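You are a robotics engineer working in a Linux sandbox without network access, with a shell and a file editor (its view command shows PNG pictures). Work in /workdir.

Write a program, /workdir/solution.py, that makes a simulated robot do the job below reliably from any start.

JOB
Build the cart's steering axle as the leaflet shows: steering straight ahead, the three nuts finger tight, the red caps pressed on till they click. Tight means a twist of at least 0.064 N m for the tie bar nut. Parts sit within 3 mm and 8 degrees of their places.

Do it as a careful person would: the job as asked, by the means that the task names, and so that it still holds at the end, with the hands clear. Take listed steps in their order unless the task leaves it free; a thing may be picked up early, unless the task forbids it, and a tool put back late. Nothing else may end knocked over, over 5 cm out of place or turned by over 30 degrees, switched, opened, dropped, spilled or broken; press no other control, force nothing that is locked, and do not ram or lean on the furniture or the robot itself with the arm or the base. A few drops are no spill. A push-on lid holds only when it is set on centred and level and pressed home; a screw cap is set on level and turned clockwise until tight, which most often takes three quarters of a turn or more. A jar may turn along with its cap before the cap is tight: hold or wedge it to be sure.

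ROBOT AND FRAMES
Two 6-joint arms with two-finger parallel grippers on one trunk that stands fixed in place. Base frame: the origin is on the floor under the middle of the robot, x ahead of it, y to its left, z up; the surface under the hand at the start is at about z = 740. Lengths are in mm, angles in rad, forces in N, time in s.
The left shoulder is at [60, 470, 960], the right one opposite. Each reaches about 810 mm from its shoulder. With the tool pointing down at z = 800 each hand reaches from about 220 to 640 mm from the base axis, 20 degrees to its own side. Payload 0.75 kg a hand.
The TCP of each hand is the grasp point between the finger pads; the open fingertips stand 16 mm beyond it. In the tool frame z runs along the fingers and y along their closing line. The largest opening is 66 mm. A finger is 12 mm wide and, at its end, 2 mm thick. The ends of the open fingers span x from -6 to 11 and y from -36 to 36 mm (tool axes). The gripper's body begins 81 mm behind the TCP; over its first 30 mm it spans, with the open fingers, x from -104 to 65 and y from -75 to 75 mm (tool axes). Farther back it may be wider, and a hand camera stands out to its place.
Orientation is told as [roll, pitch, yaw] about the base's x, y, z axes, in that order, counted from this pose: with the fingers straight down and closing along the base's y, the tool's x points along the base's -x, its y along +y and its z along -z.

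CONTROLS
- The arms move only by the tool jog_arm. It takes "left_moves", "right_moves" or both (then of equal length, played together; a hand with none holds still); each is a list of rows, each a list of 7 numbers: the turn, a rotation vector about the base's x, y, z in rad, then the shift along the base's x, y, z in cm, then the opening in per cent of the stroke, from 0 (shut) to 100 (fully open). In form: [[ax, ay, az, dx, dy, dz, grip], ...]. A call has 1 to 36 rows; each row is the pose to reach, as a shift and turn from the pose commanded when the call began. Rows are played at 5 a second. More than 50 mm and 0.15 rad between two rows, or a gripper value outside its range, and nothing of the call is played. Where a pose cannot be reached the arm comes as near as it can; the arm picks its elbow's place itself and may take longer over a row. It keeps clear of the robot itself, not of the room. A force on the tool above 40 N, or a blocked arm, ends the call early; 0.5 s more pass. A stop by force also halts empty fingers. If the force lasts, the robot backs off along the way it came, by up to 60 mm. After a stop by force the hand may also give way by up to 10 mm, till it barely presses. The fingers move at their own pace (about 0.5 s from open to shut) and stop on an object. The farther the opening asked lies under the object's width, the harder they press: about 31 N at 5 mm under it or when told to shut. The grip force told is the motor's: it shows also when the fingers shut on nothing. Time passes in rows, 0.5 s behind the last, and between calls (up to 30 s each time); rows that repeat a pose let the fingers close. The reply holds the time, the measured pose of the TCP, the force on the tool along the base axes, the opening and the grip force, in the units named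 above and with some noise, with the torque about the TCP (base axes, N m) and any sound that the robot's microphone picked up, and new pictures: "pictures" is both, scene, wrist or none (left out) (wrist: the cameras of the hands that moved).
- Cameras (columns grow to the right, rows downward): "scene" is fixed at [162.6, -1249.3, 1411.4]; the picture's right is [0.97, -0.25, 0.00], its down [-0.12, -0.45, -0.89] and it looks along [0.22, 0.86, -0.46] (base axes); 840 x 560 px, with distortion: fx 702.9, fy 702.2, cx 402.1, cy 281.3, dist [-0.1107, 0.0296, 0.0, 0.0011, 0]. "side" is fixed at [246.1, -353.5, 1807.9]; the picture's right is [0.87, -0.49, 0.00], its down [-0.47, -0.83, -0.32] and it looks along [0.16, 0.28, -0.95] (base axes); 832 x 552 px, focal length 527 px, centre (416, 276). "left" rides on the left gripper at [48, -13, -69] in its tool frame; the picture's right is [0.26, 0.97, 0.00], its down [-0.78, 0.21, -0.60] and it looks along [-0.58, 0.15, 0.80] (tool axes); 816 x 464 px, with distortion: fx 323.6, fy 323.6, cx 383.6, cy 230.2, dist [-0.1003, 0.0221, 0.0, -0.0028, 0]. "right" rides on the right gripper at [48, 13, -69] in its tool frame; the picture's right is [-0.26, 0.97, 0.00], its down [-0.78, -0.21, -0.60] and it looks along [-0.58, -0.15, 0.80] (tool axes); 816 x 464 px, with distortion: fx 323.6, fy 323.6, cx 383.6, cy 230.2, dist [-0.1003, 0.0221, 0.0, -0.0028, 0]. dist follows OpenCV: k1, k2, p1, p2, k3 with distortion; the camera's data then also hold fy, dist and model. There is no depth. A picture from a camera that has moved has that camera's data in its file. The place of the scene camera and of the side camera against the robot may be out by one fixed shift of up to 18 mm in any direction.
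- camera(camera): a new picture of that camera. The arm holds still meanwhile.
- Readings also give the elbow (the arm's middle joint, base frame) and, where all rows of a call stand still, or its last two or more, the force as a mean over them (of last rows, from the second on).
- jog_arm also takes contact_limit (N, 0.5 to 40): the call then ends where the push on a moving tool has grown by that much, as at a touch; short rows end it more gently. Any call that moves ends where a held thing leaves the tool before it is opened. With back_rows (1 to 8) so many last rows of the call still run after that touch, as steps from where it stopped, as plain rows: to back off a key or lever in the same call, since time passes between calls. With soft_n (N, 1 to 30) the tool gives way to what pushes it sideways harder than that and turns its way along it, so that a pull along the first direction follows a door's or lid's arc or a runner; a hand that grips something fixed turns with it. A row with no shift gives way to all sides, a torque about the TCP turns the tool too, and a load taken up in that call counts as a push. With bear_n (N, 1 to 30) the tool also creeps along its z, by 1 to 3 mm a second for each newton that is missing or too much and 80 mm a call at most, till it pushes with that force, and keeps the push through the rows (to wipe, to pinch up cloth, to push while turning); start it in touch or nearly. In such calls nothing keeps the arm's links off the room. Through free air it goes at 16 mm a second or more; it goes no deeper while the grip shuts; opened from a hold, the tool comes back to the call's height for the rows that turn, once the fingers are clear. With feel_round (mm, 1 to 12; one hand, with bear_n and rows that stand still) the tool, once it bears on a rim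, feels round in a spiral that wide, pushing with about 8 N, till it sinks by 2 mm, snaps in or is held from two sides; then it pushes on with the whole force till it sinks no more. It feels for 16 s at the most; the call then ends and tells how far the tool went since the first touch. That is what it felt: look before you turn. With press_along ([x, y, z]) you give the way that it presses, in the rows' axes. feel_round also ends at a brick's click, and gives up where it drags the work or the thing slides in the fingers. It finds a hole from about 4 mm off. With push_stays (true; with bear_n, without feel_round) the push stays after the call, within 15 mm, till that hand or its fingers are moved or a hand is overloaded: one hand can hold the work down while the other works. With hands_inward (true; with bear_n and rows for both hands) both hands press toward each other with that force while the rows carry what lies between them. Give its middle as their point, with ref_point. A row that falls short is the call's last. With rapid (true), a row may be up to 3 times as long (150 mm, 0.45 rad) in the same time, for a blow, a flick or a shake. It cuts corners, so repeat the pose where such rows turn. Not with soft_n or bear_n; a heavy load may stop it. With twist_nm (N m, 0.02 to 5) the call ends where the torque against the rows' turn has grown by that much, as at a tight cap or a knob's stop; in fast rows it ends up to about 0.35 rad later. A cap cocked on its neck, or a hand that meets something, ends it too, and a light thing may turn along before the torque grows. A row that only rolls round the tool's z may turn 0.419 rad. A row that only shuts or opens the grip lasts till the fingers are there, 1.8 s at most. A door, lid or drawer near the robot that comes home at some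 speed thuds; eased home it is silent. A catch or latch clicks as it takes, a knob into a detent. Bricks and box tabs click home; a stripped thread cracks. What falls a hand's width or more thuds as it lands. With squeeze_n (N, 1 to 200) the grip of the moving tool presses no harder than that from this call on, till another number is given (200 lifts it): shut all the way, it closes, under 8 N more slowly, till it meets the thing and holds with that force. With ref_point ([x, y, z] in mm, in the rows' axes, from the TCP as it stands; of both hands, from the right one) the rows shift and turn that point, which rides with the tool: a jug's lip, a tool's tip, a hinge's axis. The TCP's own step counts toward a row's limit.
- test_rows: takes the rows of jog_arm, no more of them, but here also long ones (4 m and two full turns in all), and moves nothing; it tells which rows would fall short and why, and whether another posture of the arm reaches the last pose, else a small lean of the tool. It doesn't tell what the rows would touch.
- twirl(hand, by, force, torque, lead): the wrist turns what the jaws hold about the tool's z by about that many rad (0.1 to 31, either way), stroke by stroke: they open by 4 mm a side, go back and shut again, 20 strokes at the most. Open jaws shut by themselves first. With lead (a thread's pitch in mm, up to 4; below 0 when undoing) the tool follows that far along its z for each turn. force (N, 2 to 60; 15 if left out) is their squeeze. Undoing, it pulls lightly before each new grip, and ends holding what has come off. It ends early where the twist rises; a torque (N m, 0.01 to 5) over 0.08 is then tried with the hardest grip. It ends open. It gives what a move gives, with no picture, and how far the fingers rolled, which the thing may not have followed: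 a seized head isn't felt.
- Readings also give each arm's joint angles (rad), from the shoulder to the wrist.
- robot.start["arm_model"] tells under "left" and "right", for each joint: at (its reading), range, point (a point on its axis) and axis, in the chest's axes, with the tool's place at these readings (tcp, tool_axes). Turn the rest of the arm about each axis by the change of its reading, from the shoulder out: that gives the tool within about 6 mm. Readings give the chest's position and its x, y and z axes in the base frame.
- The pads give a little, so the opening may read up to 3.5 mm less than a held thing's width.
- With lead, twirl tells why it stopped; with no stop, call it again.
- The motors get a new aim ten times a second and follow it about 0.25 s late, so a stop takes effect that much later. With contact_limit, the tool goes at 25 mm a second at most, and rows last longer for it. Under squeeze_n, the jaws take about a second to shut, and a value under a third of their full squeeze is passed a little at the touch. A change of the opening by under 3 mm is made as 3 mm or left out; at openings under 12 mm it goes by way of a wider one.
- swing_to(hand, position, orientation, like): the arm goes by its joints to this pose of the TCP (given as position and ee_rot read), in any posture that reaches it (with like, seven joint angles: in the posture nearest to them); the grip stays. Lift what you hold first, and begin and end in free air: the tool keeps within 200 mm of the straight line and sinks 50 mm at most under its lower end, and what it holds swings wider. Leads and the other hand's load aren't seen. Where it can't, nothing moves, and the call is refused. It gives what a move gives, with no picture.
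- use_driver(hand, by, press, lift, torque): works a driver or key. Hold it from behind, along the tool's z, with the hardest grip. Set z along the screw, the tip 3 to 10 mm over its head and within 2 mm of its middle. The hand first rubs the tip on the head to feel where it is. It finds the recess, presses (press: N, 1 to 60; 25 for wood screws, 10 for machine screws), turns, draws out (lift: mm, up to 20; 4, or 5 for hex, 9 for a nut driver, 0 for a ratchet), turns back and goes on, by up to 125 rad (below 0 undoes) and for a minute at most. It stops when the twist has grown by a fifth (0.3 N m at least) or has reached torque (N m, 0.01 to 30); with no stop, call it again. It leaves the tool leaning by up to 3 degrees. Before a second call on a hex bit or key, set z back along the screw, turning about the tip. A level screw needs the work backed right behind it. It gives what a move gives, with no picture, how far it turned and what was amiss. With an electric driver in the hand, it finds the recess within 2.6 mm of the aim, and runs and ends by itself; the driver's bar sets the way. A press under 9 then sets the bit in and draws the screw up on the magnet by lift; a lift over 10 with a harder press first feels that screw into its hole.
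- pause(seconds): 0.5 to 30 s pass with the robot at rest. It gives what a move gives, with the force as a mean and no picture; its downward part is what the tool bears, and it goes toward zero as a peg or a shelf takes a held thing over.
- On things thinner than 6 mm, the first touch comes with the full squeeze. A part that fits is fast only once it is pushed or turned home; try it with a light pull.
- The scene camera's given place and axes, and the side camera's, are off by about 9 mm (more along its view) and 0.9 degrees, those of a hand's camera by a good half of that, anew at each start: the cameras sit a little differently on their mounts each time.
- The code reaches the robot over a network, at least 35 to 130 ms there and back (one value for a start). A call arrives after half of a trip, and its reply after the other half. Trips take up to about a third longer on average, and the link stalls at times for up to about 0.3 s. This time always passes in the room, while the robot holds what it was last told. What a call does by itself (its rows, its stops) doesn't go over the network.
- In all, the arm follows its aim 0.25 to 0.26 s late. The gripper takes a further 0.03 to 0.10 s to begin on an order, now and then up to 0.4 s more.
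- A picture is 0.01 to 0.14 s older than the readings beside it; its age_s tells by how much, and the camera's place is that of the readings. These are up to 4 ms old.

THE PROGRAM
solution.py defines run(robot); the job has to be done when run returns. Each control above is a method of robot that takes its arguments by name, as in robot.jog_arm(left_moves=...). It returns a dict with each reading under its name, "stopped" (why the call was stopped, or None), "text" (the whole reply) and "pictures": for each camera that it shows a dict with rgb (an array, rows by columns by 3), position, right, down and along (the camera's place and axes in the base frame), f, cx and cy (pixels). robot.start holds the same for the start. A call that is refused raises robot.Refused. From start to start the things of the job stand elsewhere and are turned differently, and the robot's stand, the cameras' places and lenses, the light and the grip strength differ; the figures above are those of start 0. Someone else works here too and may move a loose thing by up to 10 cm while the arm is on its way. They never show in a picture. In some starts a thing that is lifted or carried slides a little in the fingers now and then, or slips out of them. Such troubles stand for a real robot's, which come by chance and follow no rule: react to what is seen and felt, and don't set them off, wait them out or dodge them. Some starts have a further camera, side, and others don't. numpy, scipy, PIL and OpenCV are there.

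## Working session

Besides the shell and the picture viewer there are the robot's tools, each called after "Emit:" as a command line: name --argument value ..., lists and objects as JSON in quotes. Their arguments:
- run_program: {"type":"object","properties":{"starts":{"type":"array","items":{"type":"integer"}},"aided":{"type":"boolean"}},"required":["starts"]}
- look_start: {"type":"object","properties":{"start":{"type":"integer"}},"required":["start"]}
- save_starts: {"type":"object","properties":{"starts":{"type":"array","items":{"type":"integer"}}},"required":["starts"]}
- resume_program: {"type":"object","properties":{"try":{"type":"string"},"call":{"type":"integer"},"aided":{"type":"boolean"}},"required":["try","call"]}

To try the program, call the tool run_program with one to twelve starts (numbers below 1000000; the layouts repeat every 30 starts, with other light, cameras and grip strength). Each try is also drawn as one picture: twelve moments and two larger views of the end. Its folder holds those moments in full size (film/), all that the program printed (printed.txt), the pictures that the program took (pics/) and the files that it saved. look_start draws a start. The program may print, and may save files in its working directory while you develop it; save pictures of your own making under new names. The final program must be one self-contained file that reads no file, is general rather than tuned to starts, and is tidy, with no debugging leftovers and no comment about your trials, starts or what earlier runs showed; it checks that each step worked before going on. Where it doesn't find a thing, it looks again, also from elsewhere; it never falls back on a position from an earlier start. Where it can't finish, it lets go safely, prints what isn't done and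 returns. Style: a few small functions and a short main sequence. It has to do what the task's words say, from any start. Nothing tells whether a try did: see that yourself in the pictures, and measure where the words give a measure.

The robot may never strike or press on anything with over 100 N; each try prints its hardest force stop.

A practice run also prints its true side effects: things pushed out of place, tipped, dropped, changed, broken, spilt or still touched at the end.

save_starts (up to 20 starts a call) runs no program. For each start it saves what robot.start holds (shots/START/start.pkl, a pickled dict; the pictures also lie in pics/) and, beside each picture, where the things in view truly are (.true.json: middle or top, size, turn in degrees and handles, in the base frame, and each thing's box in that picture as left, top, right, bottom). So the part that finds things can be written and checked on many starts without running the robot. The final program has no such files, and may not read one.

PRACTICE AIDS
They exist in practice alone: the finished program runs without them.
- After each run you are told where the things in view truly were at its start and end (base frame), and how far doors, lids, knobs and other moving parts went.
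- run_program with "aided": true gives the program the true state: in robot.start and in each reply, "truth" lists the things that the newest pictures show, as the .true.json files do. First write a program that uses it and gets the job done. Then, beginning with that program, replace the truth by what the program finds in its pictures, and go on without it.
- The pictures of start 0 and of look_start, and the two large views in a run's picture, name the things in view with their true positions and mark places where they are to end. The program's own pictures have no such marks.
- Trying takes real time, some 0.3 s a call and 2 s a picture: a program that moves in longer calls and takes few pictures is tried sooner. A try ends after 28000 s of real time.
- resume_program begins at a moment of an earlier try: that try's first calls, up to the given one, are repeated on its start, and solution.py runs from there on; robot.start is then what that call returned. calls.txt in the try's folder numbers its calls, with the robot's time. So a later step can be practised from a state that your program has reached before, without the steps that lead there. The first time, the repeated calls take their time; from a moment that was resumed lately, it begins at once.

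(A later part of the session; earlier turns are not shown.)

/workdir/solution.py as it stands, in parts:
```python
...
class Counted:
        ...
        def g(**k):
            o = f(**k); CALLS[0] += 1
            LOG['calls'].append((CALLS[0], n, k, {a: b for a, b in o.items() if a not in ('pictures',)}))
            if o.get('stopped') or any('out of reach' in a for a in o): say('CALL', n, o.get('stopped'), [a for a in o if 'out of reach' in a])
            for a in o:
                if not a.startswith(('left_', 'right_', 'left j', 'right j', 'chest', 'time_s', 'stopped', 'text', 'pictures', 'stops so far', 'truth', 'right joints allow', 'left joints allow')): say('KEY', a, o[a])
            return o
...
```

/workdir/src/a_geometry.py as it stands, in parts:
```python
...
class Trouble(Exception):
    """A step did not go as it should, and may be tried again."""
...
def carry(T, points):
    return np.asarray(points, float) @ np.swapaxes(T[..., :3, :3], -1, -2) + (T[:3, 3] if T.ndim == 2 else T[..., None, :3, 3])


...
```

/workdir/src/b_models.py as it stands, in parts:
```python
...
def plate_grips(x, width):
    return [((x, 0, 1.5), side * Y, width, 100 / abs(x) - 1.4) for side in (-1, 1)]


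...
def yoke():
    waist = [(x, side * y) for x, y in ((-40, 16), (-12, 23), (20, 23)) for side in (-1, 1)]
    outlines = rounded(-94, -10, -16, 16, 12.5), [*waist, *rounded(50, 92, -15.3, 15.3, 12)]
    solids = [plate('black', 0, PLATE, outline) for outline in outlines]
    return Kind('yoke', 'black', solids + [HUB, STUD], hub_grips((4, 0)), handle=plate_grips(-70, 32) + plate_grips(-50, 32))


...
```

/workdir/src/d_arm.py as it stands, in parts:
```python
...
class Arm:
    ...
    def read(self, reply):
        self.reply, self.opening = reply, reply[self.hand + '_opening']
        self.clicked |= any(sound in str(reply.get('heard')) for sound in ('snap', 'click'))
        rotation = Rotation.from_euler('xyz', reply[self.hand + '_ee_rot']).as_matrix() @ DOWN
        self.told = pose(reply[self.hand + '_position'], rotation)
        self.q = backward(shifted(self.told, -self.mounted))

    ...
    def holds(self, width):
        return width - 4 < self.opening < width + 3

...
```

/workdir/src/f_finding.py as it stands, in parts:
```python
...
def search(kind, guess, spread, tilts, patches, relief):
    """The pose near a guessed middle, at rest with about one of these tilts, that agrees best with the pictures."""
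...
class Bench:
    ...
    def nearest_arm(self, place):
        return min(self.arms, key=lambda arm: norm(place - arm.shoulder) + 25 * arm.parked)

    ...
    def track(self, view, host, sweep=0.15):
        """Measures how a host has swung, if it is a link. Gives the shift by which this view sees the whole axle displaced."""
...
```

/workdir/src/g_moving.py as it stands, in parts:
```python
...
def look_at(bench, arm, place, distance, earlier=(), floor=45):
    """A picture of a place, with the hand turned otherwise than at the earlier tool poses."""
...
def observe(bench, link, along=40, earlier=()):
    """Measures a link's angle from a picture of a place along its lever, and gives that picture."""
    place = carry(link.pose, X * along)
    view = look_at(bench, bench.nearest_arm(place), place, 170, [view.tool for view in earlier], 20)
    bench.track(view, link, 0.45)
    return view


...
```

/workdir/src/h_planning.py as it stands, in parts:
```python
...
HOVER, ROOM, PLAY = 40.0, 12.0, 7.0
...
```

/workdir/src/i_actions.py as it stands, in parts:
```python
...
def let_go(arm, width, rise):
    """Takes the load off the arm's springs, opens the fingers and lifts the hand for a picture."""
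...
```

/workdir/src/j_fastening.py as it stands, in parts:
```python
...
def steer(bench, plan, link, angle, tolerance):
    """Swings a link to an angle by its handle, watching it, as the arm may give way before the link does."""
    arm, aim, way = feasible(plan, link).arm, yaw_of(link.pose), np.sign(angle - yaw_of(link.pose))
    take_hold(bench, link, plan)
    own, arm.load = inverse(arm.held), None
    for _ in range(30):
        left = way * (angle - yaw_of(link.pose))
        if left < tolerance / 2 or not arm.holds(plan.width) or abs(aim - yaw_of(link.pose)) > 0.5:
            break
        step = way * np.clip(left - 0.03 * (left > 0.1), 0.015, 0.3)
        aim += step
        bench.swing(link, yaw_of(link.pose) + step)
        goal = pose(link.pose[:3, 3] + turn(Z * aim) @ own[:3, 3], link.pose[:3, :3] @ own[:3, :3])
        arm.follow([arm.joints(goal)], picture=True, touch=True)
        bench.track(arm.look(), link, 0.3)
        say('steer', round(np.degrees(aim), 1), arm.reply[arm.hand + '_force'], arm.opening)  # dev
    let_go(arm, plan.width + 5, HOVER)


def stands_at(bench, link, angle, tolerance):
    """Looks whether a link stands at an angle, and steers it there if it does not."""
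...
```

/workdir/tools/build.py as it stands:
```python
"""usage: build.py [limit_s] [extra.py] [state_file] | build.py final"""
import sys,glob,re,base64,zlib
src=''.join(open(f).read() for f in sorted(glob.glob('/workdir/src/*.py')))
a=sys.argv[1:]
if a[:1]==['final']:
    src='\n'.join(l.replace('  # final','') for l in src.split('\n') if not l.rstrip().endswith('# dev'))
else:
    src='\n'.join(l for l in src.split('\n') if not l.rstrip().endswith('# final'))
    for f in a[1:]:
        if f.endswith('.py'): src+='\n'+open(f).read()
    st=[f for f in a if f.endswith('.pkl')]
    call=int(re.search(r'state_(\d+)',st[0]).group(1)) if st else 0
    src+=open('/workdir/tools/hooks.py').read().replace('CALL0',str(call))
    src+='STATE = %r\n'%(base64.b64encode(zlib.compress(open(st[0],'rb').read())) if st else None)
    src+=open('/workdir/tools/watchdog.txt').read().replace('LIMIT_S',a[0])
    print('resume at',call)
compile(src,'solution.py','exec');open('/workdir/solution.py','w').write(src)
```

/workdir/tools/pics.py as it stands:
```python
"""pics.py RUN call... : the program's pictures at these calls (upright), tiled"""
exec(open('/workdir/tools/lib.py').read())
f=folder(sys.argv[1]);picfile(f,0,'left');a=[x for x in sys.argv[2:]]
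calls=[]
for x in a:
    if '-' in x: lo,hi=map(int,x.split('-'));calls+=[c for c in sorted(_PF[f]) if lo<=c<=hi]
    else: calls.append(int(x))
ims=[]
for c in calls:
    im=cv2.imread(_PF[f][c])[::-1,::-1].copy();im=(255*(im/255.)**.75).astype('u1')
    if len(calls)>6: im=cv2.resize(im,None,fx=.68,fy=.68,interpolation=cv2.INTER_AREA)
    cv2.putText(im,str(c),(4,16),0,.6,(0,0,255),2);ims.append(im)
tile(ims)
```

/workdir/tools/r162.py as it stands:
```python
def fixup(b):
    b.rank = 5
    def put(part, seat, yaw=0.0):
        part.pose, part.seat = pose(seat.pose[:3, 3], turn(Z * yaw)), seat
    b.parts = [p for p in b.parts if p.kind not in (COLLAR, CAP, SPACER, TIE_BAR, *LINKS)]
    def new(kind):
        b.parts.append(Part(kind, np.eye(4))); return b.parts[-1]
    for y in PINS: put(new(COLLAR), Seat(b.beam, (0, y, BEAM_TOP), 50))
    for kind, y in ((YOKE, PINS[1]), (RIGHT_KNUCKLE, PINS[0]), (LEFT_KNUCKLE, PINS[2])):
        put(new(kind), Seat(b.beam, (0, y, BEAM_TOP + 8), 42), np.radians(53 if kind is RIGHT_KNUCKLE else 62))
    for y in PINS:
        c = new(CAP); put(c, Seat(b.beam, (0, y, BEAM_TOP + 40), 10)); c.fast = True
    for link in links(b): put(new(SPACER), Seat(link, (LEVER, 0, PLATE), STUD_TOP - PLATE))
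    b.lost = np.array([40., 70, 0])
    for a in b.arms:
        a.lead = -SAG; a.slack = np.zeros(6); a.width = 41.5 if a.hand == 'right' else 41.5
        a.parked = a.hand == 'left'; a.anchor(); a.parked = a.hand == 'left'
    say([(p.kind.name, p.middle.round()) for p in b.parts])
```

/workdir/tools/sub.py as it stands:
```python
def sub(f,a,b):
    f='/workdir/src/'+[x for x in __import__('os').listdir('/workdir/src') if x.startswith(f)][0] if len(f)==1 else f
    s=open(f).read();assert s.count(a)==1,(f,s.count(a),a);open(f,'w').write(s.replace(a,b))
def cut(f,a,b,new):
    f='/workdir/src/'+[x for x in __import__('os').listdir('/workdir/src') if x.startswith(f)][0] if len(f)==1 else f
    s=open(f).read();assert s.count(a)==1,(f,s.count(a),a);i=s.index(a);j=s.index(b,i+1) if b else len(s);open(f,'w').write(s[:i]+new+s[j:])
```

```bash
cd /workdir; grep -v '^\[.*track' runs/036_start162/printed.txt | cut -c1-200 | head -90
```

```text
[38 1014s] [('leaflet', array([303., -54., 123.])), ('drawbar pin', array([-149.,  -64.,   10.])), ('washer', array([ -43., -232.,   10.])), ('washer', array([ -43., -284.,   10.])), ('washer', array(
[40 1021s] passes yoke 1.0 0.0
[49 1043s] at grasp [-1.37  0.34 -0.33  0.39  0.49 -0.06]
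[50 1045s] gripped [ 0.24  0.84 -0.72  0.16  0.4   0.1 ] 33.2 of 34.5
[51 1046s] in hand 0.36 33.2 [ 0.28 -0.29 -0.06] [ 0.   -2.42 -0.24]
[56 1053s] set down [-1.07 -2.16  0.2   0.17  0.01 -0.45]
[59 1058s] examine tie bar 0.74 [142.01  45.11  16.12] moved [-0.01  7.47 -0.07] tilt 0
[59 1058s] MARK set_steering
[65 1071s] at grasp [-1.02 -2.05  0.09 -0.39  0.12  0.09]
[67 1074s] gripped [-0.92 -0.35  0.3   0.08  0.27 -0.02] 31.6 of 32.0
[68 1075s] steer 61.3 [-3.0, -3.4, 0.3] 31.6
[69 1076s] steer 63.7 [-4.3, -5.9, 1.4] 31.6
[77 1087s] at grasp [ 0.16 -0.85  0.83 -0.36  0.31  0.07]
[78 1088s] gripped [ 0.56 -0.44  0.74 -0.25  0.1  -0.16] 21.6 of 22.0
[79 1090s] steer 56.7 [-0.5, -0.7, 0.8] 21.6
[80 1091s] steer 63.4 [2.6, -1.0, 0.3] 21.6
[81 1092s] steer 67.1 [4.2, 3.0, -3.0] 21.6
[82 1093s] steer 68.7 [6.1, 3.2, -1.5] 21.6
[83 1095s] steer 70.0 [7.3, 3.2, -2.0] 21.6
[84 1096s] steer 71.2 [8.2, 5.0, -2.9] 21.6
[85 1097s] steer 72.1 [7.1, 4.4, -3.3] 21.6
[86 1098s] steer 72.9 [7.9, 4.5, -2.3] 21.6
[87 1100s] steer 73.8 [9.0, 5.5, -2.3] 21.6
[88 1101s] steer 74.6 [9.3, 5.5, -1.9] 21.6
[97 1118s] at grasp [ 0.24 -0.97 -0.75 -0.05  0.23 -0.05]
[98 1120s] gripped [ 0.85 -1.17 -0.84 -0.34  0.22 -0.19] 21.6 of 22.0
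[99 1121s] steer 61.3 [3.1, -4.0, -0.1] 21.6
[100 1122s] steer 63.9 [2.7, -2.3, 1.0] 21.6
[101 1124s] steer 64.7 [5.5, -3.6, -1.2] 21.6
[110 1142s] at grasp [-0.62  0.26  0.23  0.24 -0.31  0.02]
[111 1143s] gripped [-0.81  0.16 -0.28  0.14 -0.25 -0.09] 31.8 of 32.0
[112 1144s] steer 63.0 [-2.9, -3.8, 1.3] 31.8
[113 1145s] steer 63.9 [-3.0, -4.3, 0.2] 31.8
[114 1147s] steer 64.7 [-3.4, -3.7, 2.0] 31.8
[115 1148s] steer 65.6 [-4.3, -4.3, 2.3] 31.8
[126 1177s] MARK tie bar
[128 1185s] examine tie bar 0.71 [140.85  42.12  16.12] moved [-1.16 -2.99 -0.  ] tilt 0
[128 1185s] plan left 4.7 True [36.64 71.12 46.7 ] tilt 31
[131 1189s] at grasp [-0.59 -0.8   1.67 -0.14 -0.13 -0.18]
[133 1192s] gripped [-0.18 -0.3   0.67 -0.2  -0.18 -0.15] 33.4 of 34.5
[134 1194s] in hand 0.55 33.4 [-0.07  0.28 -0.58] [ 0.02  0.15 -0.03]
[136 1197s] in hand 0.67 33.4 [-0.01  0.03  0.14] [-0.22  0.7  -0.25]
[138 1199s] lined up [0. 0.] [-0.53 -0.27 18.44 -0.16 -0.33 -0.02]
[139 1200s] threading [ 3.93 -2.79 16.88 -0.93 -0.8   0.28] rise 16.3 [-2.7, 2.3, 4.6]
[141 1202s] in hand 0.68 33.4 [-0.28 -0.04  0.1 ] [-0.2   0.44 -0.23]
[144 1206s] lined up [1.  0.5] [ 1.15  0.73 19.61  0.17 -0.84  0.14]
[145 1207s] threading [ 4.93 -1.62 16.75 -0.53 -0.75  0.01] rise 16.3 [-2.3, 2.4, 4.1]
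[147 1209s] in hand 0.69 33.4 [0.26 0.24 0.12] [-0.2   0.78 -0.15]
[151 1213s] lined up [ 0.5 -1.5] [-0.85 -1.52 17.53  0.21 -0.72 -0.13]
[152 1214s] threading [ 4.82 -4.87 16.69 -0.62 -1.03 -0.22] rise 16.3 [-2.6, 2.5, 4.3]
Trying again, as the tie bar does not go on its pin.
[158 1222s] set down [-0.21 -0.96  0.51  0.07 -0.01 -0.05]
[161 1226s] examine tie bar 0.77 [142.73  38.22  16.11] moved [-0.11 -0.01 -2.42] tilt 0
[161 1226s] MARK set_steering
[167 1242s] at grasp [-0.19 -0.78 -1.37 -0.22  0.36  0.22]
[168 1243s] gripped [ 0.2  -0.46 -1.56 -0.21  0.08  0.22] 31.8 of 32.0
[169 1244s] steer 61.0 [-2.6, -1.8, 2.2] 31.8
[170 1245s] steer 62.2 [-4.6, -4.5, 1.7] 31.8
[179 1264s] at grasp [-0.42  0.01  0.01  0.07 -0.22  0.  ]
[180 1265s] gripped [-0.62  0.01 -0.29  0.13 -0.13 -0.08] 21.6 of 22.0
[181 1266s] steer 61.0 [-0.9, -1.2, 4.9] 21.6
[182 1267s] steer 63.2 [3.7, 2.7, -1.1] 21.6
[183 1268s] steer 64.6 [3.7, 2.8, 0.6] 21.6
[184 1270s] steer 66.1 [6.6, 5.2, -2.4] 21.6
[185 1271s] steer 68.8 [8.4, 5.1, -1.8] 21.6
[194 1289s] at grasp [-1.02 -0.48  0.09 -0.21  0.08 -0.29]
[195 1291s] gripped [-0.22 -0.78 -0.21 -0.27 -0.01 -0.15] 21.6 of 22.0
[196 1292s] steer 61.0 [5.2, -2.8, 0.1] 21.6
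[197 1293s] steer 62.7 [4.1, -3.2, 0.8] 21.6
[205 1315s] MARK tie bar
[207 1323s] examine tie bar 0.6 [142.49  38.69  16.01] moved [-0.24  0.47 -0.1 ] tilt 0
[207 1323s] plan left 7.1 True [36.2  71.34 46.7 ] tilt 25
[210 1327s] at grasp [-0.03  0.56 -0.32  0.05  0.19 -0.12]
[211 1329s] gripped [ 1.3   0.86 -0.24 -0.15 -0.22 -0.11] 33.2 of 34.5
[212 1331s] in hand 0.89 33.2 [ 0.5  -0.75  0.28] [ 0.55 -0.23 -0.64]
[214 1334s] in hand 0.95 33.2 [-0.44  0.15 -0.13] [-0.14 -0.    0.13]
[218 1338s] lined up [0. 0.] [-0.77 -0.54 18.13  0.1   0.13  0.03]
[219 1339s] threading [ 2.73 -2.43 16.58 -0.77 -0.88 -0.15] rise 16.3 [0.3, 0.3, 4.1]
[221 1342s] in hand 0.93 33.2 [ 0.12  0.06 -0.01] [0.05 0.43 0.07]
[223 1344s] lined up [0.75 0.75] [ 0.29  0.31 19.45  0.17 -0.15 -0.06]
[224 1345s] threading [ 3.24 -2.44 16.58 -0.58 -1.   -0.24] rise 16.3 [-0.4, 0.6, 6.2]
[226 1347s] in hand 0.93 33.2 [-0.04 -0.25  0.08] [ 0.13  0.45 -0.09]
[230 1351s] lined up [-0.5   1.75] [-0.85  1.66 18.47  0.06 -0.23  0.08]
[231 1352s] threading [ 1.87 -0.11 16.42 -0.69 -0.98 -0.14] rise 16.3 [-0.6, 2.0, 5.5]
Trying again, as the tie bar does not go on its pin.
[237 1361s] set down [ 0.6  -0.75 -0.23  0.18 -0.13  0.03]
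[240 1365s] examine tie bar 0.57 [145.7   38.59  15.94] moved [ 0.28  0.23 -3.22] tilt 0
[240 1365s] MARK set_steering
[246 1378s] at grasp [-0.67 -0.29  0.03 -0.31  0.17 -0.07]
[247 1380s] gripped [-0.37  0.   -0.07 -0.31  0.17 -0.07] 36.2 of 32.0
```

View /workdir/runs/036_start162/film.png

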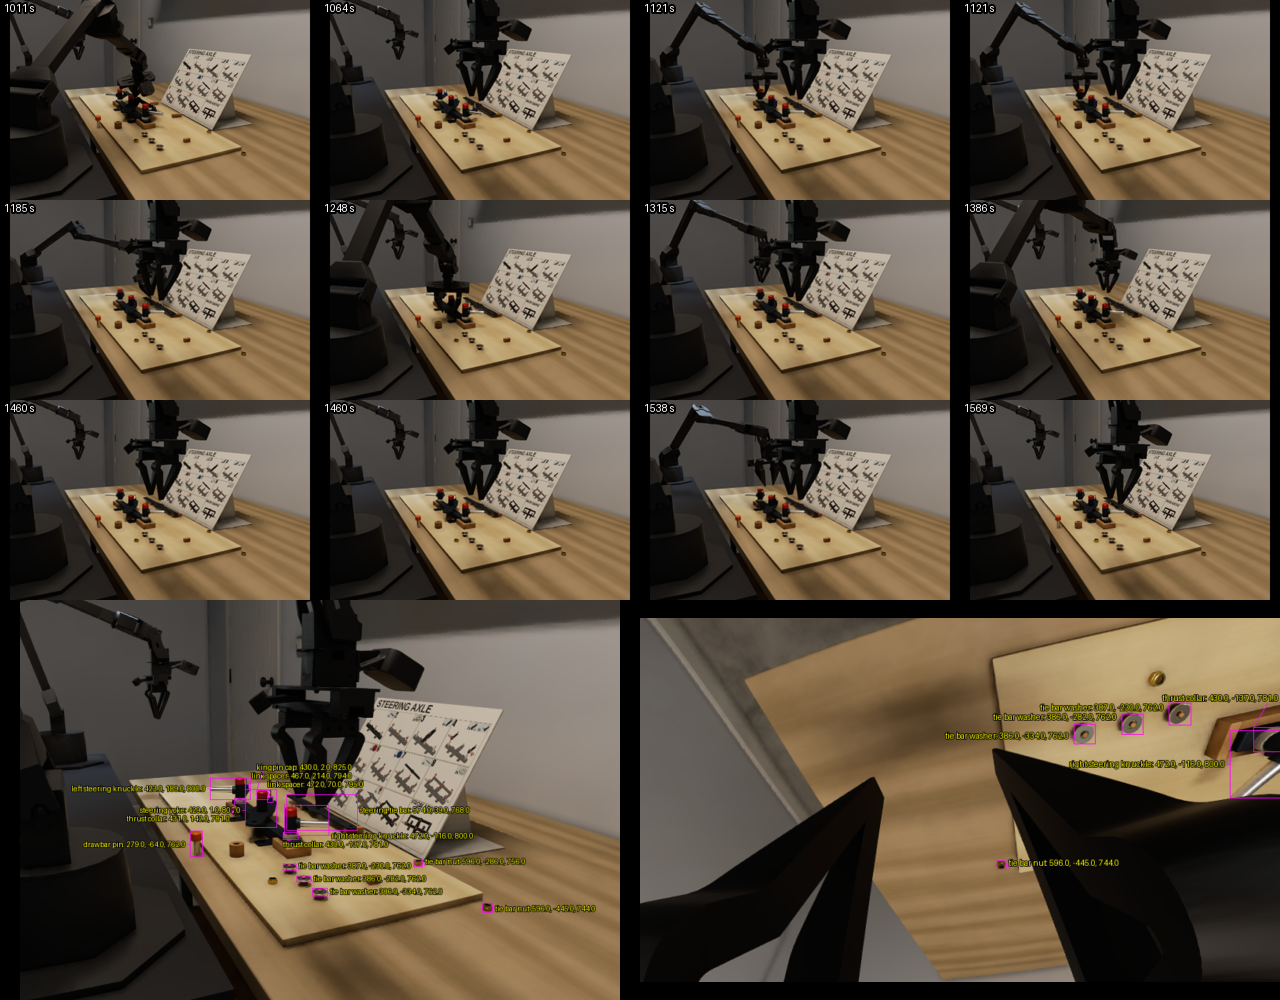

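```bash
cd /workdir && awk -F'[][ ]' '$2>=126 && $2<=152 || $2>=205 && $2<=252' runs/036_start162/printed.txt | cut -c1-170 | grep -v 'in hand'; python3 tools/pics.py 036_start162 136 141 147 214 221 226 241-252
```

```text
[126 1177s] track left knuckle 0.55 [ 2.08  1.97 -0.07] 63.7
[126 1177s] MARK tie bar
[128 1185s] examine tie bar 0.71 [140.85  42.12  16.12] moved [-1.16 -2.99 -0.  ] tilt 0
[128 1185s] plan left 4.7 True [36.64 71.12 46.7 ] tilt 31
[131 1189s] at grasp [-0.59 -0.8   1.67 -0.14 -0.13 -0.18]
[133 1192s] gripped [-0.18 -0.3   0.67 -0.2  -0.18 -0.15] 33.4 of 34.5
[136 1197s] track beam 0.43 [ 0.85  1.27 -0.26] 0.0
[138 1199s] lined up [0. 0.] [-0.53 -0.27 18.44 -0.16 -0.33 -0.02]
[139 1200s] threading [ 3.93 -2.79 16.88 -0.93 -0.8   0.28] rise 16.3 [-2.7, 2.3, 4.6]
[141 1202s] track beam 0.35 [ 1.08  1.18 -0.23] 0.0
[144 1206s] lined up [1.  0.5] [ 1.15  0.73 19.61  0.17 -0.84  0.14]
[145 1207s] threading [ 4.93 -1.62 16.75 -0.53 -0.75  0.01] rise 16.3 [-2.3, 2.4, 4.1]
[147 1209s] track beam 0.34 [ 1.1   1.21 -0.27] 0.0
[151 1213s] lined up [ 0.5 -1.5] [-0.85 -1.52 17.53  0.21 -0.72 -0.13]
[152 1214s] threading [ 4.82 -4.87 16.69 -0.62 -1.03 -0.22] rise 16.3 [-2.6, 2.5, 4.3]
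[205 1315s] track left knuckle 0.55 [1.92 2.22 0.24] 63.0
[205 1315s] MARK tie bar
[207 1323s] examine tie bar 0.6 [142.49  38.69  16.01] moved [-0.24  0.47 -0.1 ] tilt 0
[207 1323s] plan left 7.1 True [36.2  71.34 46.7 ] tilt 25
[210 1327s] at grasp [-0.03  0.56 -0.32  0.05  0.19 -0.12]
[211 1329s] gripped [ 1.3   0.86 -0.24 -0.15 -0.22 -0.11] 33.2 of 34.5
[214 1334s] track beam 0.46 [ 1.14  0.54 -0.12] 0.0
[218 1338s] lined up [0. 0.] [-0.77 -0.54 18.13  0.1   0.13  0.03]
[219 1339s] threading [ 2.73 -2.43 16.58 -0.77 -0.88 -0.15] rise 16.3 [0.3, 0.3, 4.1]
[221 1342s] track beam 0.36 [ 0.74 -0.39 -0.33] 0.0
[223 1344s] lined up [0.75 0.75] [ 0.29  0.31 19.45  0.17 -0.15 -0.06]
[224 1345s] threading [ 3.24 -2.44 16.58 -0.58 -1.   -0.24] rise 16.3 [-0.4, 0.6, 6.2]
[226 1347s] track beam 0.37 [ 1.55  0.05 -0.33] 0.0
[230 1351s] lined up [-0.5   1.75] [-0.85  1.66 18.47  0.06 -0.23  0.08]
[231 1352s] threading [ 1.87 -0.11 16.42 -0.69 -0.98 -0.14] rise 16.3 [-0.6, 2.0, 5.5]
[237 1361s] set down [ 0.6  -0.75 -0.23  0.18 -0.13  0.03]
[240 1365s] examine tie bar 0.57 [145.7   38.59  15.94] moved [ 0.28  0.23 -3.22] tilt 0
[240 1365s] MARK set_steering
[241 1367s] track yoke 0.46 [ 1.62  1.79 -0.18] 58.5
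[246 1378s] at grasp [-0.67 -0.29  0.03 -0.31  0.17 -0.07]
[247 1380s] gripped [-0.37  0.   -0.07 -0.31  0.17 -0.07] 36.2 of 32.0
[251 1386s] track right knuckle 0.54 [1.09 2.1  0.57] 56.7
```

View /workdir/v/a.png

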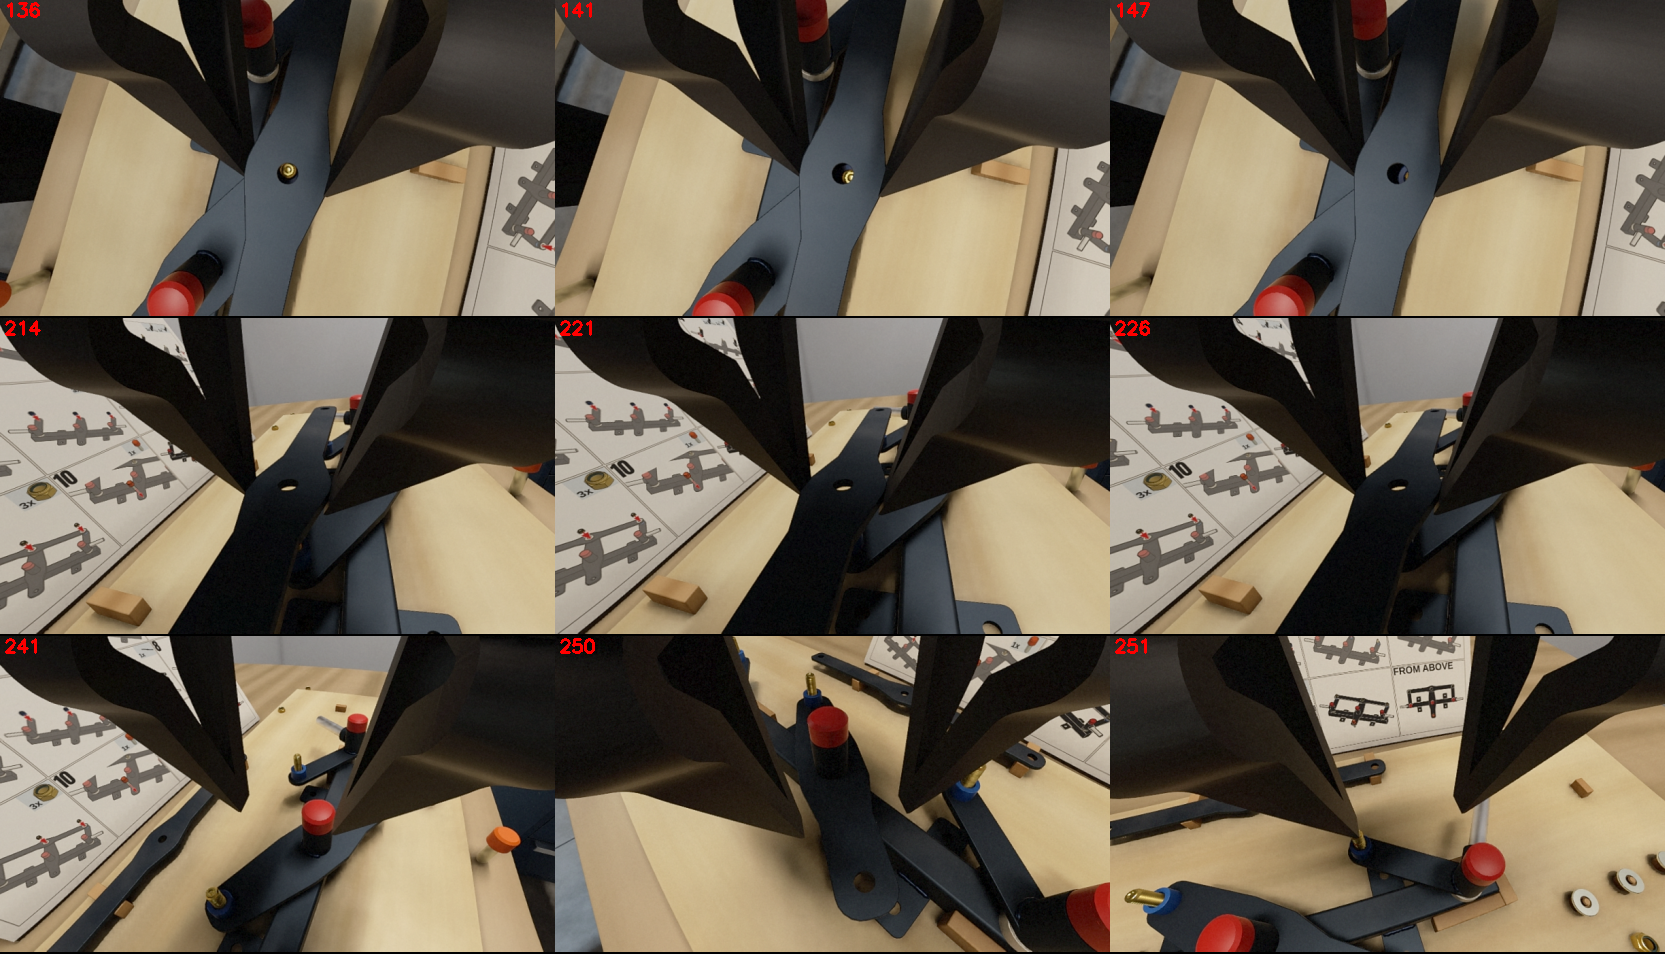

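```bash
cd /workdir && echo "yoke handle openings:"; grep -h 'gripped.* of 32.0' runs/02[6-9]_*/printed.txt runs/03[01]_*/printed.txt | awk '{print int($(NF-2))}' | sort -n | uniq -c | tr '\n' ';'; echo; python3 - <<'E'
import glob,re
for f in sorted(glob.glob('/workdir/runs/02[89]_*/printed.txt')+glob.glob('/workdir/runs/03[01]_*/printed.txt')):
    on=False;out=[]
    for l in open(f):
        if 'MARK' in l: on='tie bar' in l
        if not on: continue
        nums=lambda s:[float(x) for x in re.findall(r'-?\d+\.?\d*',s)]
        if ' plan ' in l: m=re.search(r'plan (\w+) ([\d.]+) \w+ \[(.*)\] tilt (\d+)',l);g=nums(m[3]);out.append(f'| {m[1][0]} y{g[1]:.0f} t{m[4]}')
        if 'lined up' in l: g=nums(l.split('] [')[-1]);out.append(f'({g[0]:.1f},{g[1]:.1f})')
        if 'threading' in l: g=nums(l.split('threading')[1]);out.append(f'>({g[0]:.1f},{g[1]:.1f},{g[2]:.0f})')
        if '] bar ' in l: out.append('b')
        if 'Trying' in l: out.append('T')
    print(f.split('/')[-2][:3],f.split('/')[-2][9:],''.join(out)[:230])
E
```

```text
yoke handle openings:
     55 0;      3 7;      2 30;      5 31;    248 32;      9 33;      1 43;
028 30 | r y-70 t31(-1.2,0.6)>(4.2,0.3,17)(0.3,-1.0)>(0.3,0.6,11)b
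028 33 | r y-68 t31(-0.2,0.3)>(0.4,0.7,10)b
028 36 
028 38 | r y-71 t31(-0.3,-0.3)>(0.8,-0.2,9)b
028 40 | r y-69 t31(0.1,-0.9)>(-0.3,0.3,9)bbbbbbbT| r y-74 t8TTTTTTTTTTT
028 42 | l y68 t25(-0.3,0.1)>(0.9,-1.4,11)b
028 44 | r y-69 t31(0.3,-0.3)>(-2.1,0.1,8)b
028 47 | r y-69 t23(0.6,1.1)>(-1.2,-0.8,7)b
028 49 | r y-69 t32(-0.5,0.3)>(2.9,1.8,18)(0.9,-0.9)>(5.2,1.8,18)(-1.7,-1.5)>(3.9,2.3,18)T| r y-68 t19(-0.8,0.6)>(1.7,1.9,10)b
028 55 | r y-69 t31(-0.2,-0.6)>(-0.1,0.4,10)b
028 57 | r y-47 t15(0.3,-0.0)>(0.3,0.2,10)bbbb
028 58 | r y-70 t23(0.4,0.0)>(-1.3,-0.5,10)b
029 66 | r y-69 t23(0.5,0.5)>(-0.6,0.1,8)b
029 70 | r y-71 t25(0.5,-0.0)>(-1.2,-0.2,8)b
029 71 | r y-70 t30(-0.2,-0.7)>(0.7,0.5,9)b
029 73 | r y-69 t39(-0.5,-0.3)>(0.7,-0.1,9)b
029 75 
029 76 | l y66 t31(0.0,-0.7)>(0.9,-0.1,10)b
029 78 
029 79 | r y-69 t23(0.1,-0.5)>(-0.5,0.7,9)bb
029 80 | r y-70 t38(-0.3,1.6)>(2.3,1.6,16)(0.4,-1.2)>(-0.7,-0.9,8)bbbbbbT| r y-40 t17| r y-71 t17(-0.1,-0.8)>(1.2,0.8,12)b
029 81 | r y-69 t34T| r y-69 t34(-0.4,-0.6)>(1.0,-0.5,9)b
029 83 | r y71 t24(0.3,-0.4)>(-0.2,-0.1,6)b
029 84 | r y-69 t34T| r y-69 t32(0.6,-0.4)>(3.8,1.5,17)(-2.9,1.7)>(0.8,3.7,17)(-1.5,0.3)>(0.3,2.4,17)TTTTTTTTTTT
030 100 | r y-70 t38(0.6,0.3)>(-1.0,1.3,7)bb
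030 105 | r y-61 t17(0.3,-0.1)>(-0.3,0.6,7)b
030 106 | l y69 t38(-0.1,0.4)>(0.3,-0.9,10)bbbbbbbbbbbb
030 108 | r y-69 t31(0.1,0.5)>(1.5,0.7,11)b
030 112 | r y0 t8(-0.5,-0.1)>(1.7,2.2,16)(1.3,-1.1)>(1.1,-0.7,9)b
030 114 | r y-69 t27(-1.0,-0.5)>(-0.1,0.3,10)bT
030 91 | r y-70 t23(0.4,-0.5)>(-1.0,0.3,8)b
030 92 | r y-69 t38(0.5,-0.4)>(0.2,-1.4,7)b
030 94 | r y-68 t25T| r y-68 t31(0.0,-0.6)>(-0.2,-0.1,10)b
030 95 | r y-46 t16(-0.4,0.5)>(-0.2,0.1,8)b
030 97 | r y-70 t31(-0.0,0.3)>(0.3,0.4,9)b
030 99 | r y-70 t31(-0.2,-0.1)>(0.3,-0.7,8)b
031 120 | r y-70 t25(-0.7,-0.1)>(0.6,0.3,10)b
031 123 | r y-71 t31(-0.2,-0.0)>(0.3,-0.6,8)b
031 126 | r y-69 t23(0.8,0.5)>(0.2,0.3,9)b
031 128 | r y-69 t31(-0.3,0.2)>(0.6,0.5,10)b
031 131 | r y-70 t25T| r y-70 t30(-0.7,-0.1)>(1.1,0.5,8)b
031 133 | r y-69 t34(0.2,-0.3)>(0.1,0.1,8)b
031 134 | r y-70 t30(0.5,0.2)>(-0.7,-0.5,8)b
031 140 | r y-69 t31(0.3,0.5)>(5.0,1.8,18)(-1.0,-1.1)>(-0.2,-0.4,10)b
031 141 | r y-70 t34(-1.0,0.2)>(0.7,0.3,9)b
031 143 | r y-70 t24(0.5,0.1)>(0.4,-0.3,8)b
031 146 | r y-71 t31(0.3,-0.5)>(-1.2,-1.6,7)b
031 149 | r y-70 t30(0.3,-0.6)>(2.3,1.3,12)bbbbbbbbbbbbT| r y-40 t19| r y-72 t17(1.2,-0.0)>(-0.1,0.8,12)b
```

```bash
cd /workdir && grep -c 'gripped.* [07]\.[0-9] of 32.0' runs/02[6-9]_*/printed.txt runs/03[01]_*/printed.txt | grep -v ':0'; python3 - <<'E'
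import glob,re,numpy as np
nums=lambda s:[float(x) for x in re.findall(r'-?\d+\.?\d*',s)]
for f in sorted(glob.glob('/workdir/runs/03[01]_*/printed.txt')):
    S={'right':[],'left':[],'yoke':[]};bad=0;L=open(f).read().split('\n')
    for i,l in enumerate(L):
        m=re.search(r'track (right|left|yoke)\w* ?(?:knuckle)? ?([\d.]+) \[(.*)\]',l)
        if m and 'steer' not in L[i+1] and 'stud' not in L[i+1] and 'nut taken' not in L[i+1] and 'seat' not in L[i+1]: S[m[1]].append([float(m[2])]+nums(m[3]))
        if 'gripped' in l and i+1<len(L) and re.search(r'of (22|32)\.0',l):
            o,w=nums(l.split(']')[-1])
            if not w-4<o<w+3: bad+=1
    print(f.split('/')[-2],bad,*[f"{k} n{len(v)} sh{np.percentile(np.array(v)[:,0],10):.2f} m{np.mean(v,0)[1:3].round(1)} sd{np.std(v,0)[1:3].round(1)}" for k,v in S.items() if v])
E
```

```text
runs/026_start16/printed.txt:18
runs/027_start11/printed.txt:35
runs/027_start3/printed.txt:5
030_start100 0 right n8 sh0.36 m[ 0.2 -0. ] sd[0.4 0.5] left n10 sh0.40 m[0.7 0.5] sd[0.3 0.5] yoke n13 sh0.49 m[-0.  0.] sd[0.3 0.3]
030_start105 0 right n9 sh0.48 m[0.1 0.4] sd[0.4 0.5] left n10 sh0.49 m[0.5 0.2] sd[0.2 0.1] yoke n14 sh0.61 m[0.3 0.5] sd[0.3 0.2]
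030_start106 0 right n9 sh0.53 m[0.4 0.2] sd[0.3 0.2] left n9 sh0.51 m[ 0.2 -0.3] sd[0.2 0.4] yoke n17 sh0.55 m[ 0.1 -0.3] sd[0.3 0.2]
030_start108 0 right n8 sh0.46 m[ 0.3 -0.4] sd[0.2 0.4] left n9 sh0.44 m[ 0.2 -0.2] sd[0.3 0.3] yoke n13 sh0.54 m[ 0.1 -0.1] sd[0.2 0.3]
030_start112 0 right n8 sh0.50 m[-0.3 -0.1] sd[0.2 0.1] left n10 sh0.50 m[-0.1 -0.3] sd[0.3 0.2] yoke n12 sh0.57 m[-0.1 -0.3] sd[0.2 0.3]
030_start114 0 right n9 sh0.35 m[0.4 0.2] sd[0.2 0.4] left n11 sh0.39 m[ 0. -0.] sd[0.3 0.6] yoke n15 sh0.39 m[ 0.3 -0.1] sd[0.3 0.2]
030_start91 0 right n8 sh0.51 m[ 0.4 -0.3] sd[0.2 0.3] left n9 sh0.50 m[ 0.4 -0. ] sd[0.3 0.5] yoke n15 sh0.49 m[ 0.4 -0.1] sd[0.4 0.4]
030_start92 0 right n9 sh0.50 m[ 0.4 -0. ] sd[0.2 0.4] left n10 sh0.43 m[ 0.  -0.2] sd[0.2 0.2] yoke n14 sh0.58 m[0.2 0.2] sd[0.2 0.2]
030_start94 0 right n13 sh0.51 m[0.1 0.2] sd[0.2 0.3] left n14 sh0.53 m[0.2 0.4] sd[0.2 0.3] yoke n18 sh0.47 m[0.2 0.3] sd[0.2 0.3]
030_start95 0 right n8 sh0.49 m[ 0.5 -0.1] sd[0.2 0.3] left n8 sh0.53 m[0.6 0.2] sd[0.4 0.1] yoke n13 sh0.56 m[0.1 0. ] sd[0.2 0.3]
030_start97 0 right n8 sh0.53 m[ 0.3 -0.1] sd[0.3 0.4] left n10 sh0.50 m[0.2 0. ] sd[0.3 0.2] yoke n15 sh0.52 m[ 0.2 -0.2] sd[0.3 0.2]
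030_start99 0 right n8 sh0.52 m[ 0.5 -0.3] sd[0.3 0.5] left n9 sh0.50 m[ 0.4 -0.2] sd[0.2 0.4] yoke n13 sh0.57 m[ 0.5 -0.2] sd[0.3 0.3]
031_start120 0 right n9 sh0.51 m[ 0.2 -0.6] sd[0.3 0.3] left n11 sh0.49 m[ 0.8 -0.1] sd[0.4 0.3] yoke n14 sh0.53 m[ 0.5 -0.5] sd[0.5 0.4]
031_start123 0 right n9 sh0.54 m[0.4 0.2] sd[0.2 0.3] left n11 sh0.47 m[-0.3  0.5] sd[0.3 0.2] yoke n15 sh0.58 m[0.2 0.2] sd[0.2 0.3]
031_start126 0 right n8 sh0.51 m[0.2 0.2] sd[0.1 0.2] left n9 sh0.51 m[-0.2  0.3] sd[0.2 0.2] yoke n18 sh0.55 m[0.1 0.4] sd[0.4 0.3]
031_start128 0 right n8 sh0.49 m[0.4 0.4] sd[0.3 0.7] left n9 sh0.53 m[0.3 0.5] sd[0.3 0.2] yoke n13 sh0.53 m[0.2 0.6] sd[0.4 0.4]
031_start131 0 right n9 sh0.45 m[-0.3 -0.5] sd[0.2 0.3] left n10 sh0.49 m[-0.6 -1.1] sd[0.2 0.3] yoke n14 sh0.48 m[-0.6 -0.9] sd[0.2 0.2]
031_start133 0 right n9 sh0.44 m[-0.1 -0.5] sd[0.4 0.4] left n10 sh0.50 m[-0.  -0.2] sd[0.3 0.3] yoke n13 sh0.56 m[-0.1 -0.3] sd[0.3 0.3]
031_start134 0 right n8 sh0.50 m[0.2 0.1] sd[0.2 0.2] left n9 sh0.52 m[0.2 0. ] sd[0.3 0.3] yoke n13 sh0.56 m[0.2 0.1] sd[0.4 0.2]
031_start140 0 right n8 sh0.52 m[ 0.2 -0.2] sd[0.3 0.5] left n10 sh0.50 m[ 0.5 -0.2] sd[0.2 0.1] yoke n13 sh0.60 m[ 0.5 -0.2] sd[0.2 0.3]
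031_start141 0 right n9 sh0.47 m[ 0.1 -0. ] sd[0.3 0.3] left n9 sh0.52 m[ 0.4 -0.1] sd[0.2 0.2] yoke n13 sh0.54 m[0.4 0.1] sd[0.2 0.2]
031_start143 0 right n8 sh0.49 m[-0.2 -0.6] sd[0.6 0.5] left n8 sh0.54 m[ 0.4 -0.2] sd[0.3 0.3] yoke n11 sh0.45 m[ 0.1 -0.3] sd[0.5 0.4]
031_start146 0 right n8 sh0.49 m[ 0.2 -0.2] sd[0.3 0.4] left n9 sh0.53 m[0.4 0.3] sd[0.2 0.3] yoke n14 sh0.55 m[0.4 0.2] sd[0.2 0.4]
031_start149 0 right n13 sh0.47 m[ 0.3 -0.5] sd[0.3 0.4] left n18 sh0.42 m[ 0.5 -0.3] sd[0.4 0.3] yoke n18 sh0.55 m[ 0.1 -0.3] sd[0.3 0.2]
```

```bash
cd /workdir && python3 - <<'E'
exec(open('tools/sub.py').read())
sub('b',"plate_grips(-70, 32) + plate_grips(-50, 32)","plate_grips(-70, 32) + plate_grips(-50, 35)")
sub('g','''    """Measures a link's angle from a picture of a place along its lever, and gives that picture."""
    place = carry(link.pose, X * along)
    view = look_at(bench, bench.nearest_arm(place), place, 170, [view.tool for view in earlier], 20)
    bench.track(view, link, 0.45)
    return view
''','''    """Measures a link's angle from a picture of a place along its lever, and gives that picture. The arm's place follows a shifted jig."""
    place = carry(link.pose, X * along)
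    arm = bench.nearest_arm(place)
    view = look_at(bench, arm, place, 170, [view.tool for view in earlier], 20)
    shift = bench.track(view, link, 0.45)
    if not bench.misfits:
        arm.errors[:2] -= 0.25 * shift[:2].clip(-3, 3)
    return view
''')
sub('j','''    let_go(arm, plan.width + 5, HOVER)


def stands_at''','''    held = arm.holds(plan.width)
    let_go(arm, plan.width + 5, HOVER)
    if not held:
        raise Trouble(f'the fingers have missed the {link.kind.name}')


def stands_at''')
E
python3 tools/build.py 6000 tools/r162.py runs/034_start162/state_0036.pkl
```

```text
resume at 36
```

Emit:
resume_program --try "032_start162" --call 509

```text
start 162: the program ran to its end; ended at 2178 s after 624 calls; force stops 1, the hardest at 40 N; side effects: none; picture: runs/037_start162/film.png
truly, at the start (base frame, mm): left steering knuckle middle [536.0, 283.0, 768.0], turned -31.0 degrees; right steering knuckle middle [493.0, -272.0, 768.0], turned -23.0 degrees; steering yoke middle [436.0, -454.0, 762.0], turned 71.0 degrees; steering tie bar middle [581.0, 0.0, 768.0], turned -90.0 degrees; thrust collar middle [530.0, 189.0, 756.0], turned 30.0 degrees; link spacer middle [331.0, 298.0, 757.0], turned 12.0 degrees; tie bar washer middle [385.0, -232.0, 762.0], turned -90.0 degrees; thrust collar middle [505.0, 37.0, 756.0], turned 157.0 degrees; link spacer middle [547.0, 110.0, 757.0], turned 65.0 degrees; tie bar washer middle [385.0, -284.0, 762.0], turned -90.0 degrees; thrust collar middle [450.0, 372.0, 756.0], turned -20.0 degrees; link spacer middle [452.0, 418.0, 757.0], turned -74.0 degrees; tie bar washer middle [385.0, -336.0, 762.0], turned -90.0 degrees; drawbar pin middle [279.0, -64.0, 762.0], turned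 131.0 degrees; tie bar nut middle [596.0, -445.0, 744.0], turned 102.0 degrees; kingpin cap middle [298.0, 233.0, 759.0], turned -137.0 degrees
truly, at the end (base frame, mm): left steering knuckle middle [469.0, 169.0, 800.0], turned -91.0 degrees; right steering knuckle middle [468.0, -165.0, 800.0], turned -90.0 degrees; steering yoke middle [428.0, 2.0, 801.0], turned -91.0 degrees; steering tie bar middle [510.0, 2.0, 801.0], turned -90.0 degrees; thrust collar middle [430.0, 2.0, 781.0], turned 30.0 degrees; link spacer middle [510.0, 1.0, 794.0], turned -58.0 degrees; tie bar washer middle [510.0, 1.0, 804.0], turned 18.0 degrees; thrust collar middle [430.0, 142.0, 781.0], turned -39.0 degrees; link spacer middle [510.0, 141.0, 794.0], turned 54.0 degrees; tie bar washer middle [510.0, 141.0, 804.0], turned -17.0 degrees; thrust collar middle [429.0, -138.0, 781.0], turned -88.0 degrees; link spacer middle [509.0, -137.0, 794.0], turned -145.0 degrees; tie bar washer middle [509.0, -138.0, 804.0], turned -72.0 degrees; drawbar pin middle [353.0, 3.0, 784.0], turned 131.0 degrees; tie bar nut middle [510.0, -137.0, 809.0], turned -156.0 degrees; kingpin cap middle [430.0, 2.0, 825.0], turned -129.0 degrees
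25] [0.05 0.33 0.  ]
[604 2091s] track yoke 0.67 [-0.07 -0.1  -0.24] 0.5
[607 2094s] lined up [0. 0.] [ 0.39 -0.12 32.65 -0.11 -0.1   0.07]
[608 2096s] threading [ 1.89  3.35 29.27  0.87 -0.34 -0.14] rise 30 [-1.2, -1.6, 8.6]
[610 2098s] in hand 0.87 18.4 [-0.17 -0.14 -0.07] [-0.01  0.07  0.01]
[610 2098s] track yoke 0.59 [-0.06 -0.04 -0.19] -1.0
[614 2102s] lined up [-1.25  0.25] [-1.72 -0.82 32.27 -0.39  0.02  0.05]
[615 2103s] threading [ 0.7   5.37 29.7   1.09 -0.38 -0.03] rise 30 [0.8, 1.6, 7.3]
[617 2105s] in hand 0.86 18.4 [ 0.01  0.   -0.07] [-0.02 -0.15  0.01]
[617 2105s] track yoke 0.62 [-0.07  0.1  -0.09] -3.3
[619 2108s] lined up [-0.5   1.25] [-0.6   0.91 32.55 -0.14  0.03 -0.36]
[620 2109s] threading [ 0.9   4.74 30.17  0.7  -0.45 -0.07] rise 30 [0.8, 0.7, 6.5]
[622 2111s] in hand 0.85 18.4 [-0.02  0.04  0.12] [ 0.   -0.09  0.01]
[622 2111s] track yoke 0.66 [-0.    0.15 -0.13] -4.8
[625 2114s] lined up [ 1.  -1.5] [ 1.32 -1.82 33.28  0.26 -0.14 -0.08]
[626 2116s] threading [ 2.01  1.15 29.49  0.77 -0.5  -0.08] rise 30 [-1.0, -1.9, 8.6]
[628 2118s] in hand 0.91 18.4 [-0.06 -0.19 -0.16] [ 0.02 -0.15  0.02]
[628 2118s] track yoke 0.66 [-0.04 -0.06 -0.1 ] -6.5
[632 2122s] lined up [-0.5 -2. ] [-0.47 -1.47 32.91  0.21 -0.19 -0.11]
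[633 2123s] threading [-0.66 -1.61 22.79  0.01 -0.08 -0.1 ] rise 30 [0.8, 0.4, 1.2]
[634 2124s] down 0 [-0.24 -2.18  5.97 -0.58  0.27 -0.21] [-1.7, -2.9, 0.2]
[635 2125s] down 0 [ 0.86  1.66  1.69  0.26 -0.21 -0.09] [-0.4, 0.5, 5.0]
[638 2129s] track yoke 0.65 [-0.17  0.24 -0.07] -7.9
[638 2129s] seat drawbar pin 0.63 0.94 [ 0.53 -0.25  2.74]
[638 2129s] MARK set_steering
[639 2132s] track yoke 0.62 [-0.12  0.74 -0.3 ] -7.7
[643 2140s] at grasp [-0.08  0.27  0.12 -0.04 -0.06 -0.21]
[644 2141s] gripped [-0.08 -0.02 -0.18 -0.04 -0.06 -0.15] 21.6 of 22.0
[645 2142s] track right knuckle 0.36 [-0.09 -0.05 -0.23] -2.0
[645 2142s] steer -1.3 [-2.1, -1.6, 1.0] 21.6
[646 2144s] track right knuckle 0.34 [-0.13 -0.07 -0.66] -0.3
[646 2144s] steer 1.2 [-2.8, -2.6, 1.3] 21.6
[647 2145s] track right knuckle 0.35 [ 0.11 -0.19 -0.48] 0.5
[647 2145s] steer 2.0 [-6.8, -4.4, 3.2] 21.6
[651 2151s] track right knuckle 0.39 [-0.33  0.15 -0.1 ] 0.5
[653 2157s] track left knuckle 0.49 [ 0.3  0.2 -0.2] -0.6
[654 2160s] track yoke 0.54 [-0.81 -0.4   0.13] -0.4
[656 2167s] track right knuckle 0.38 [-0.22  0.03  0.27] 0.3
[658 2174s] track left knuckle 0.49 [0.63 0.07 0.02] -0.6
The steering axle is built.
[660 2178s] MARK end
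real s 2528 cpu s 86
```

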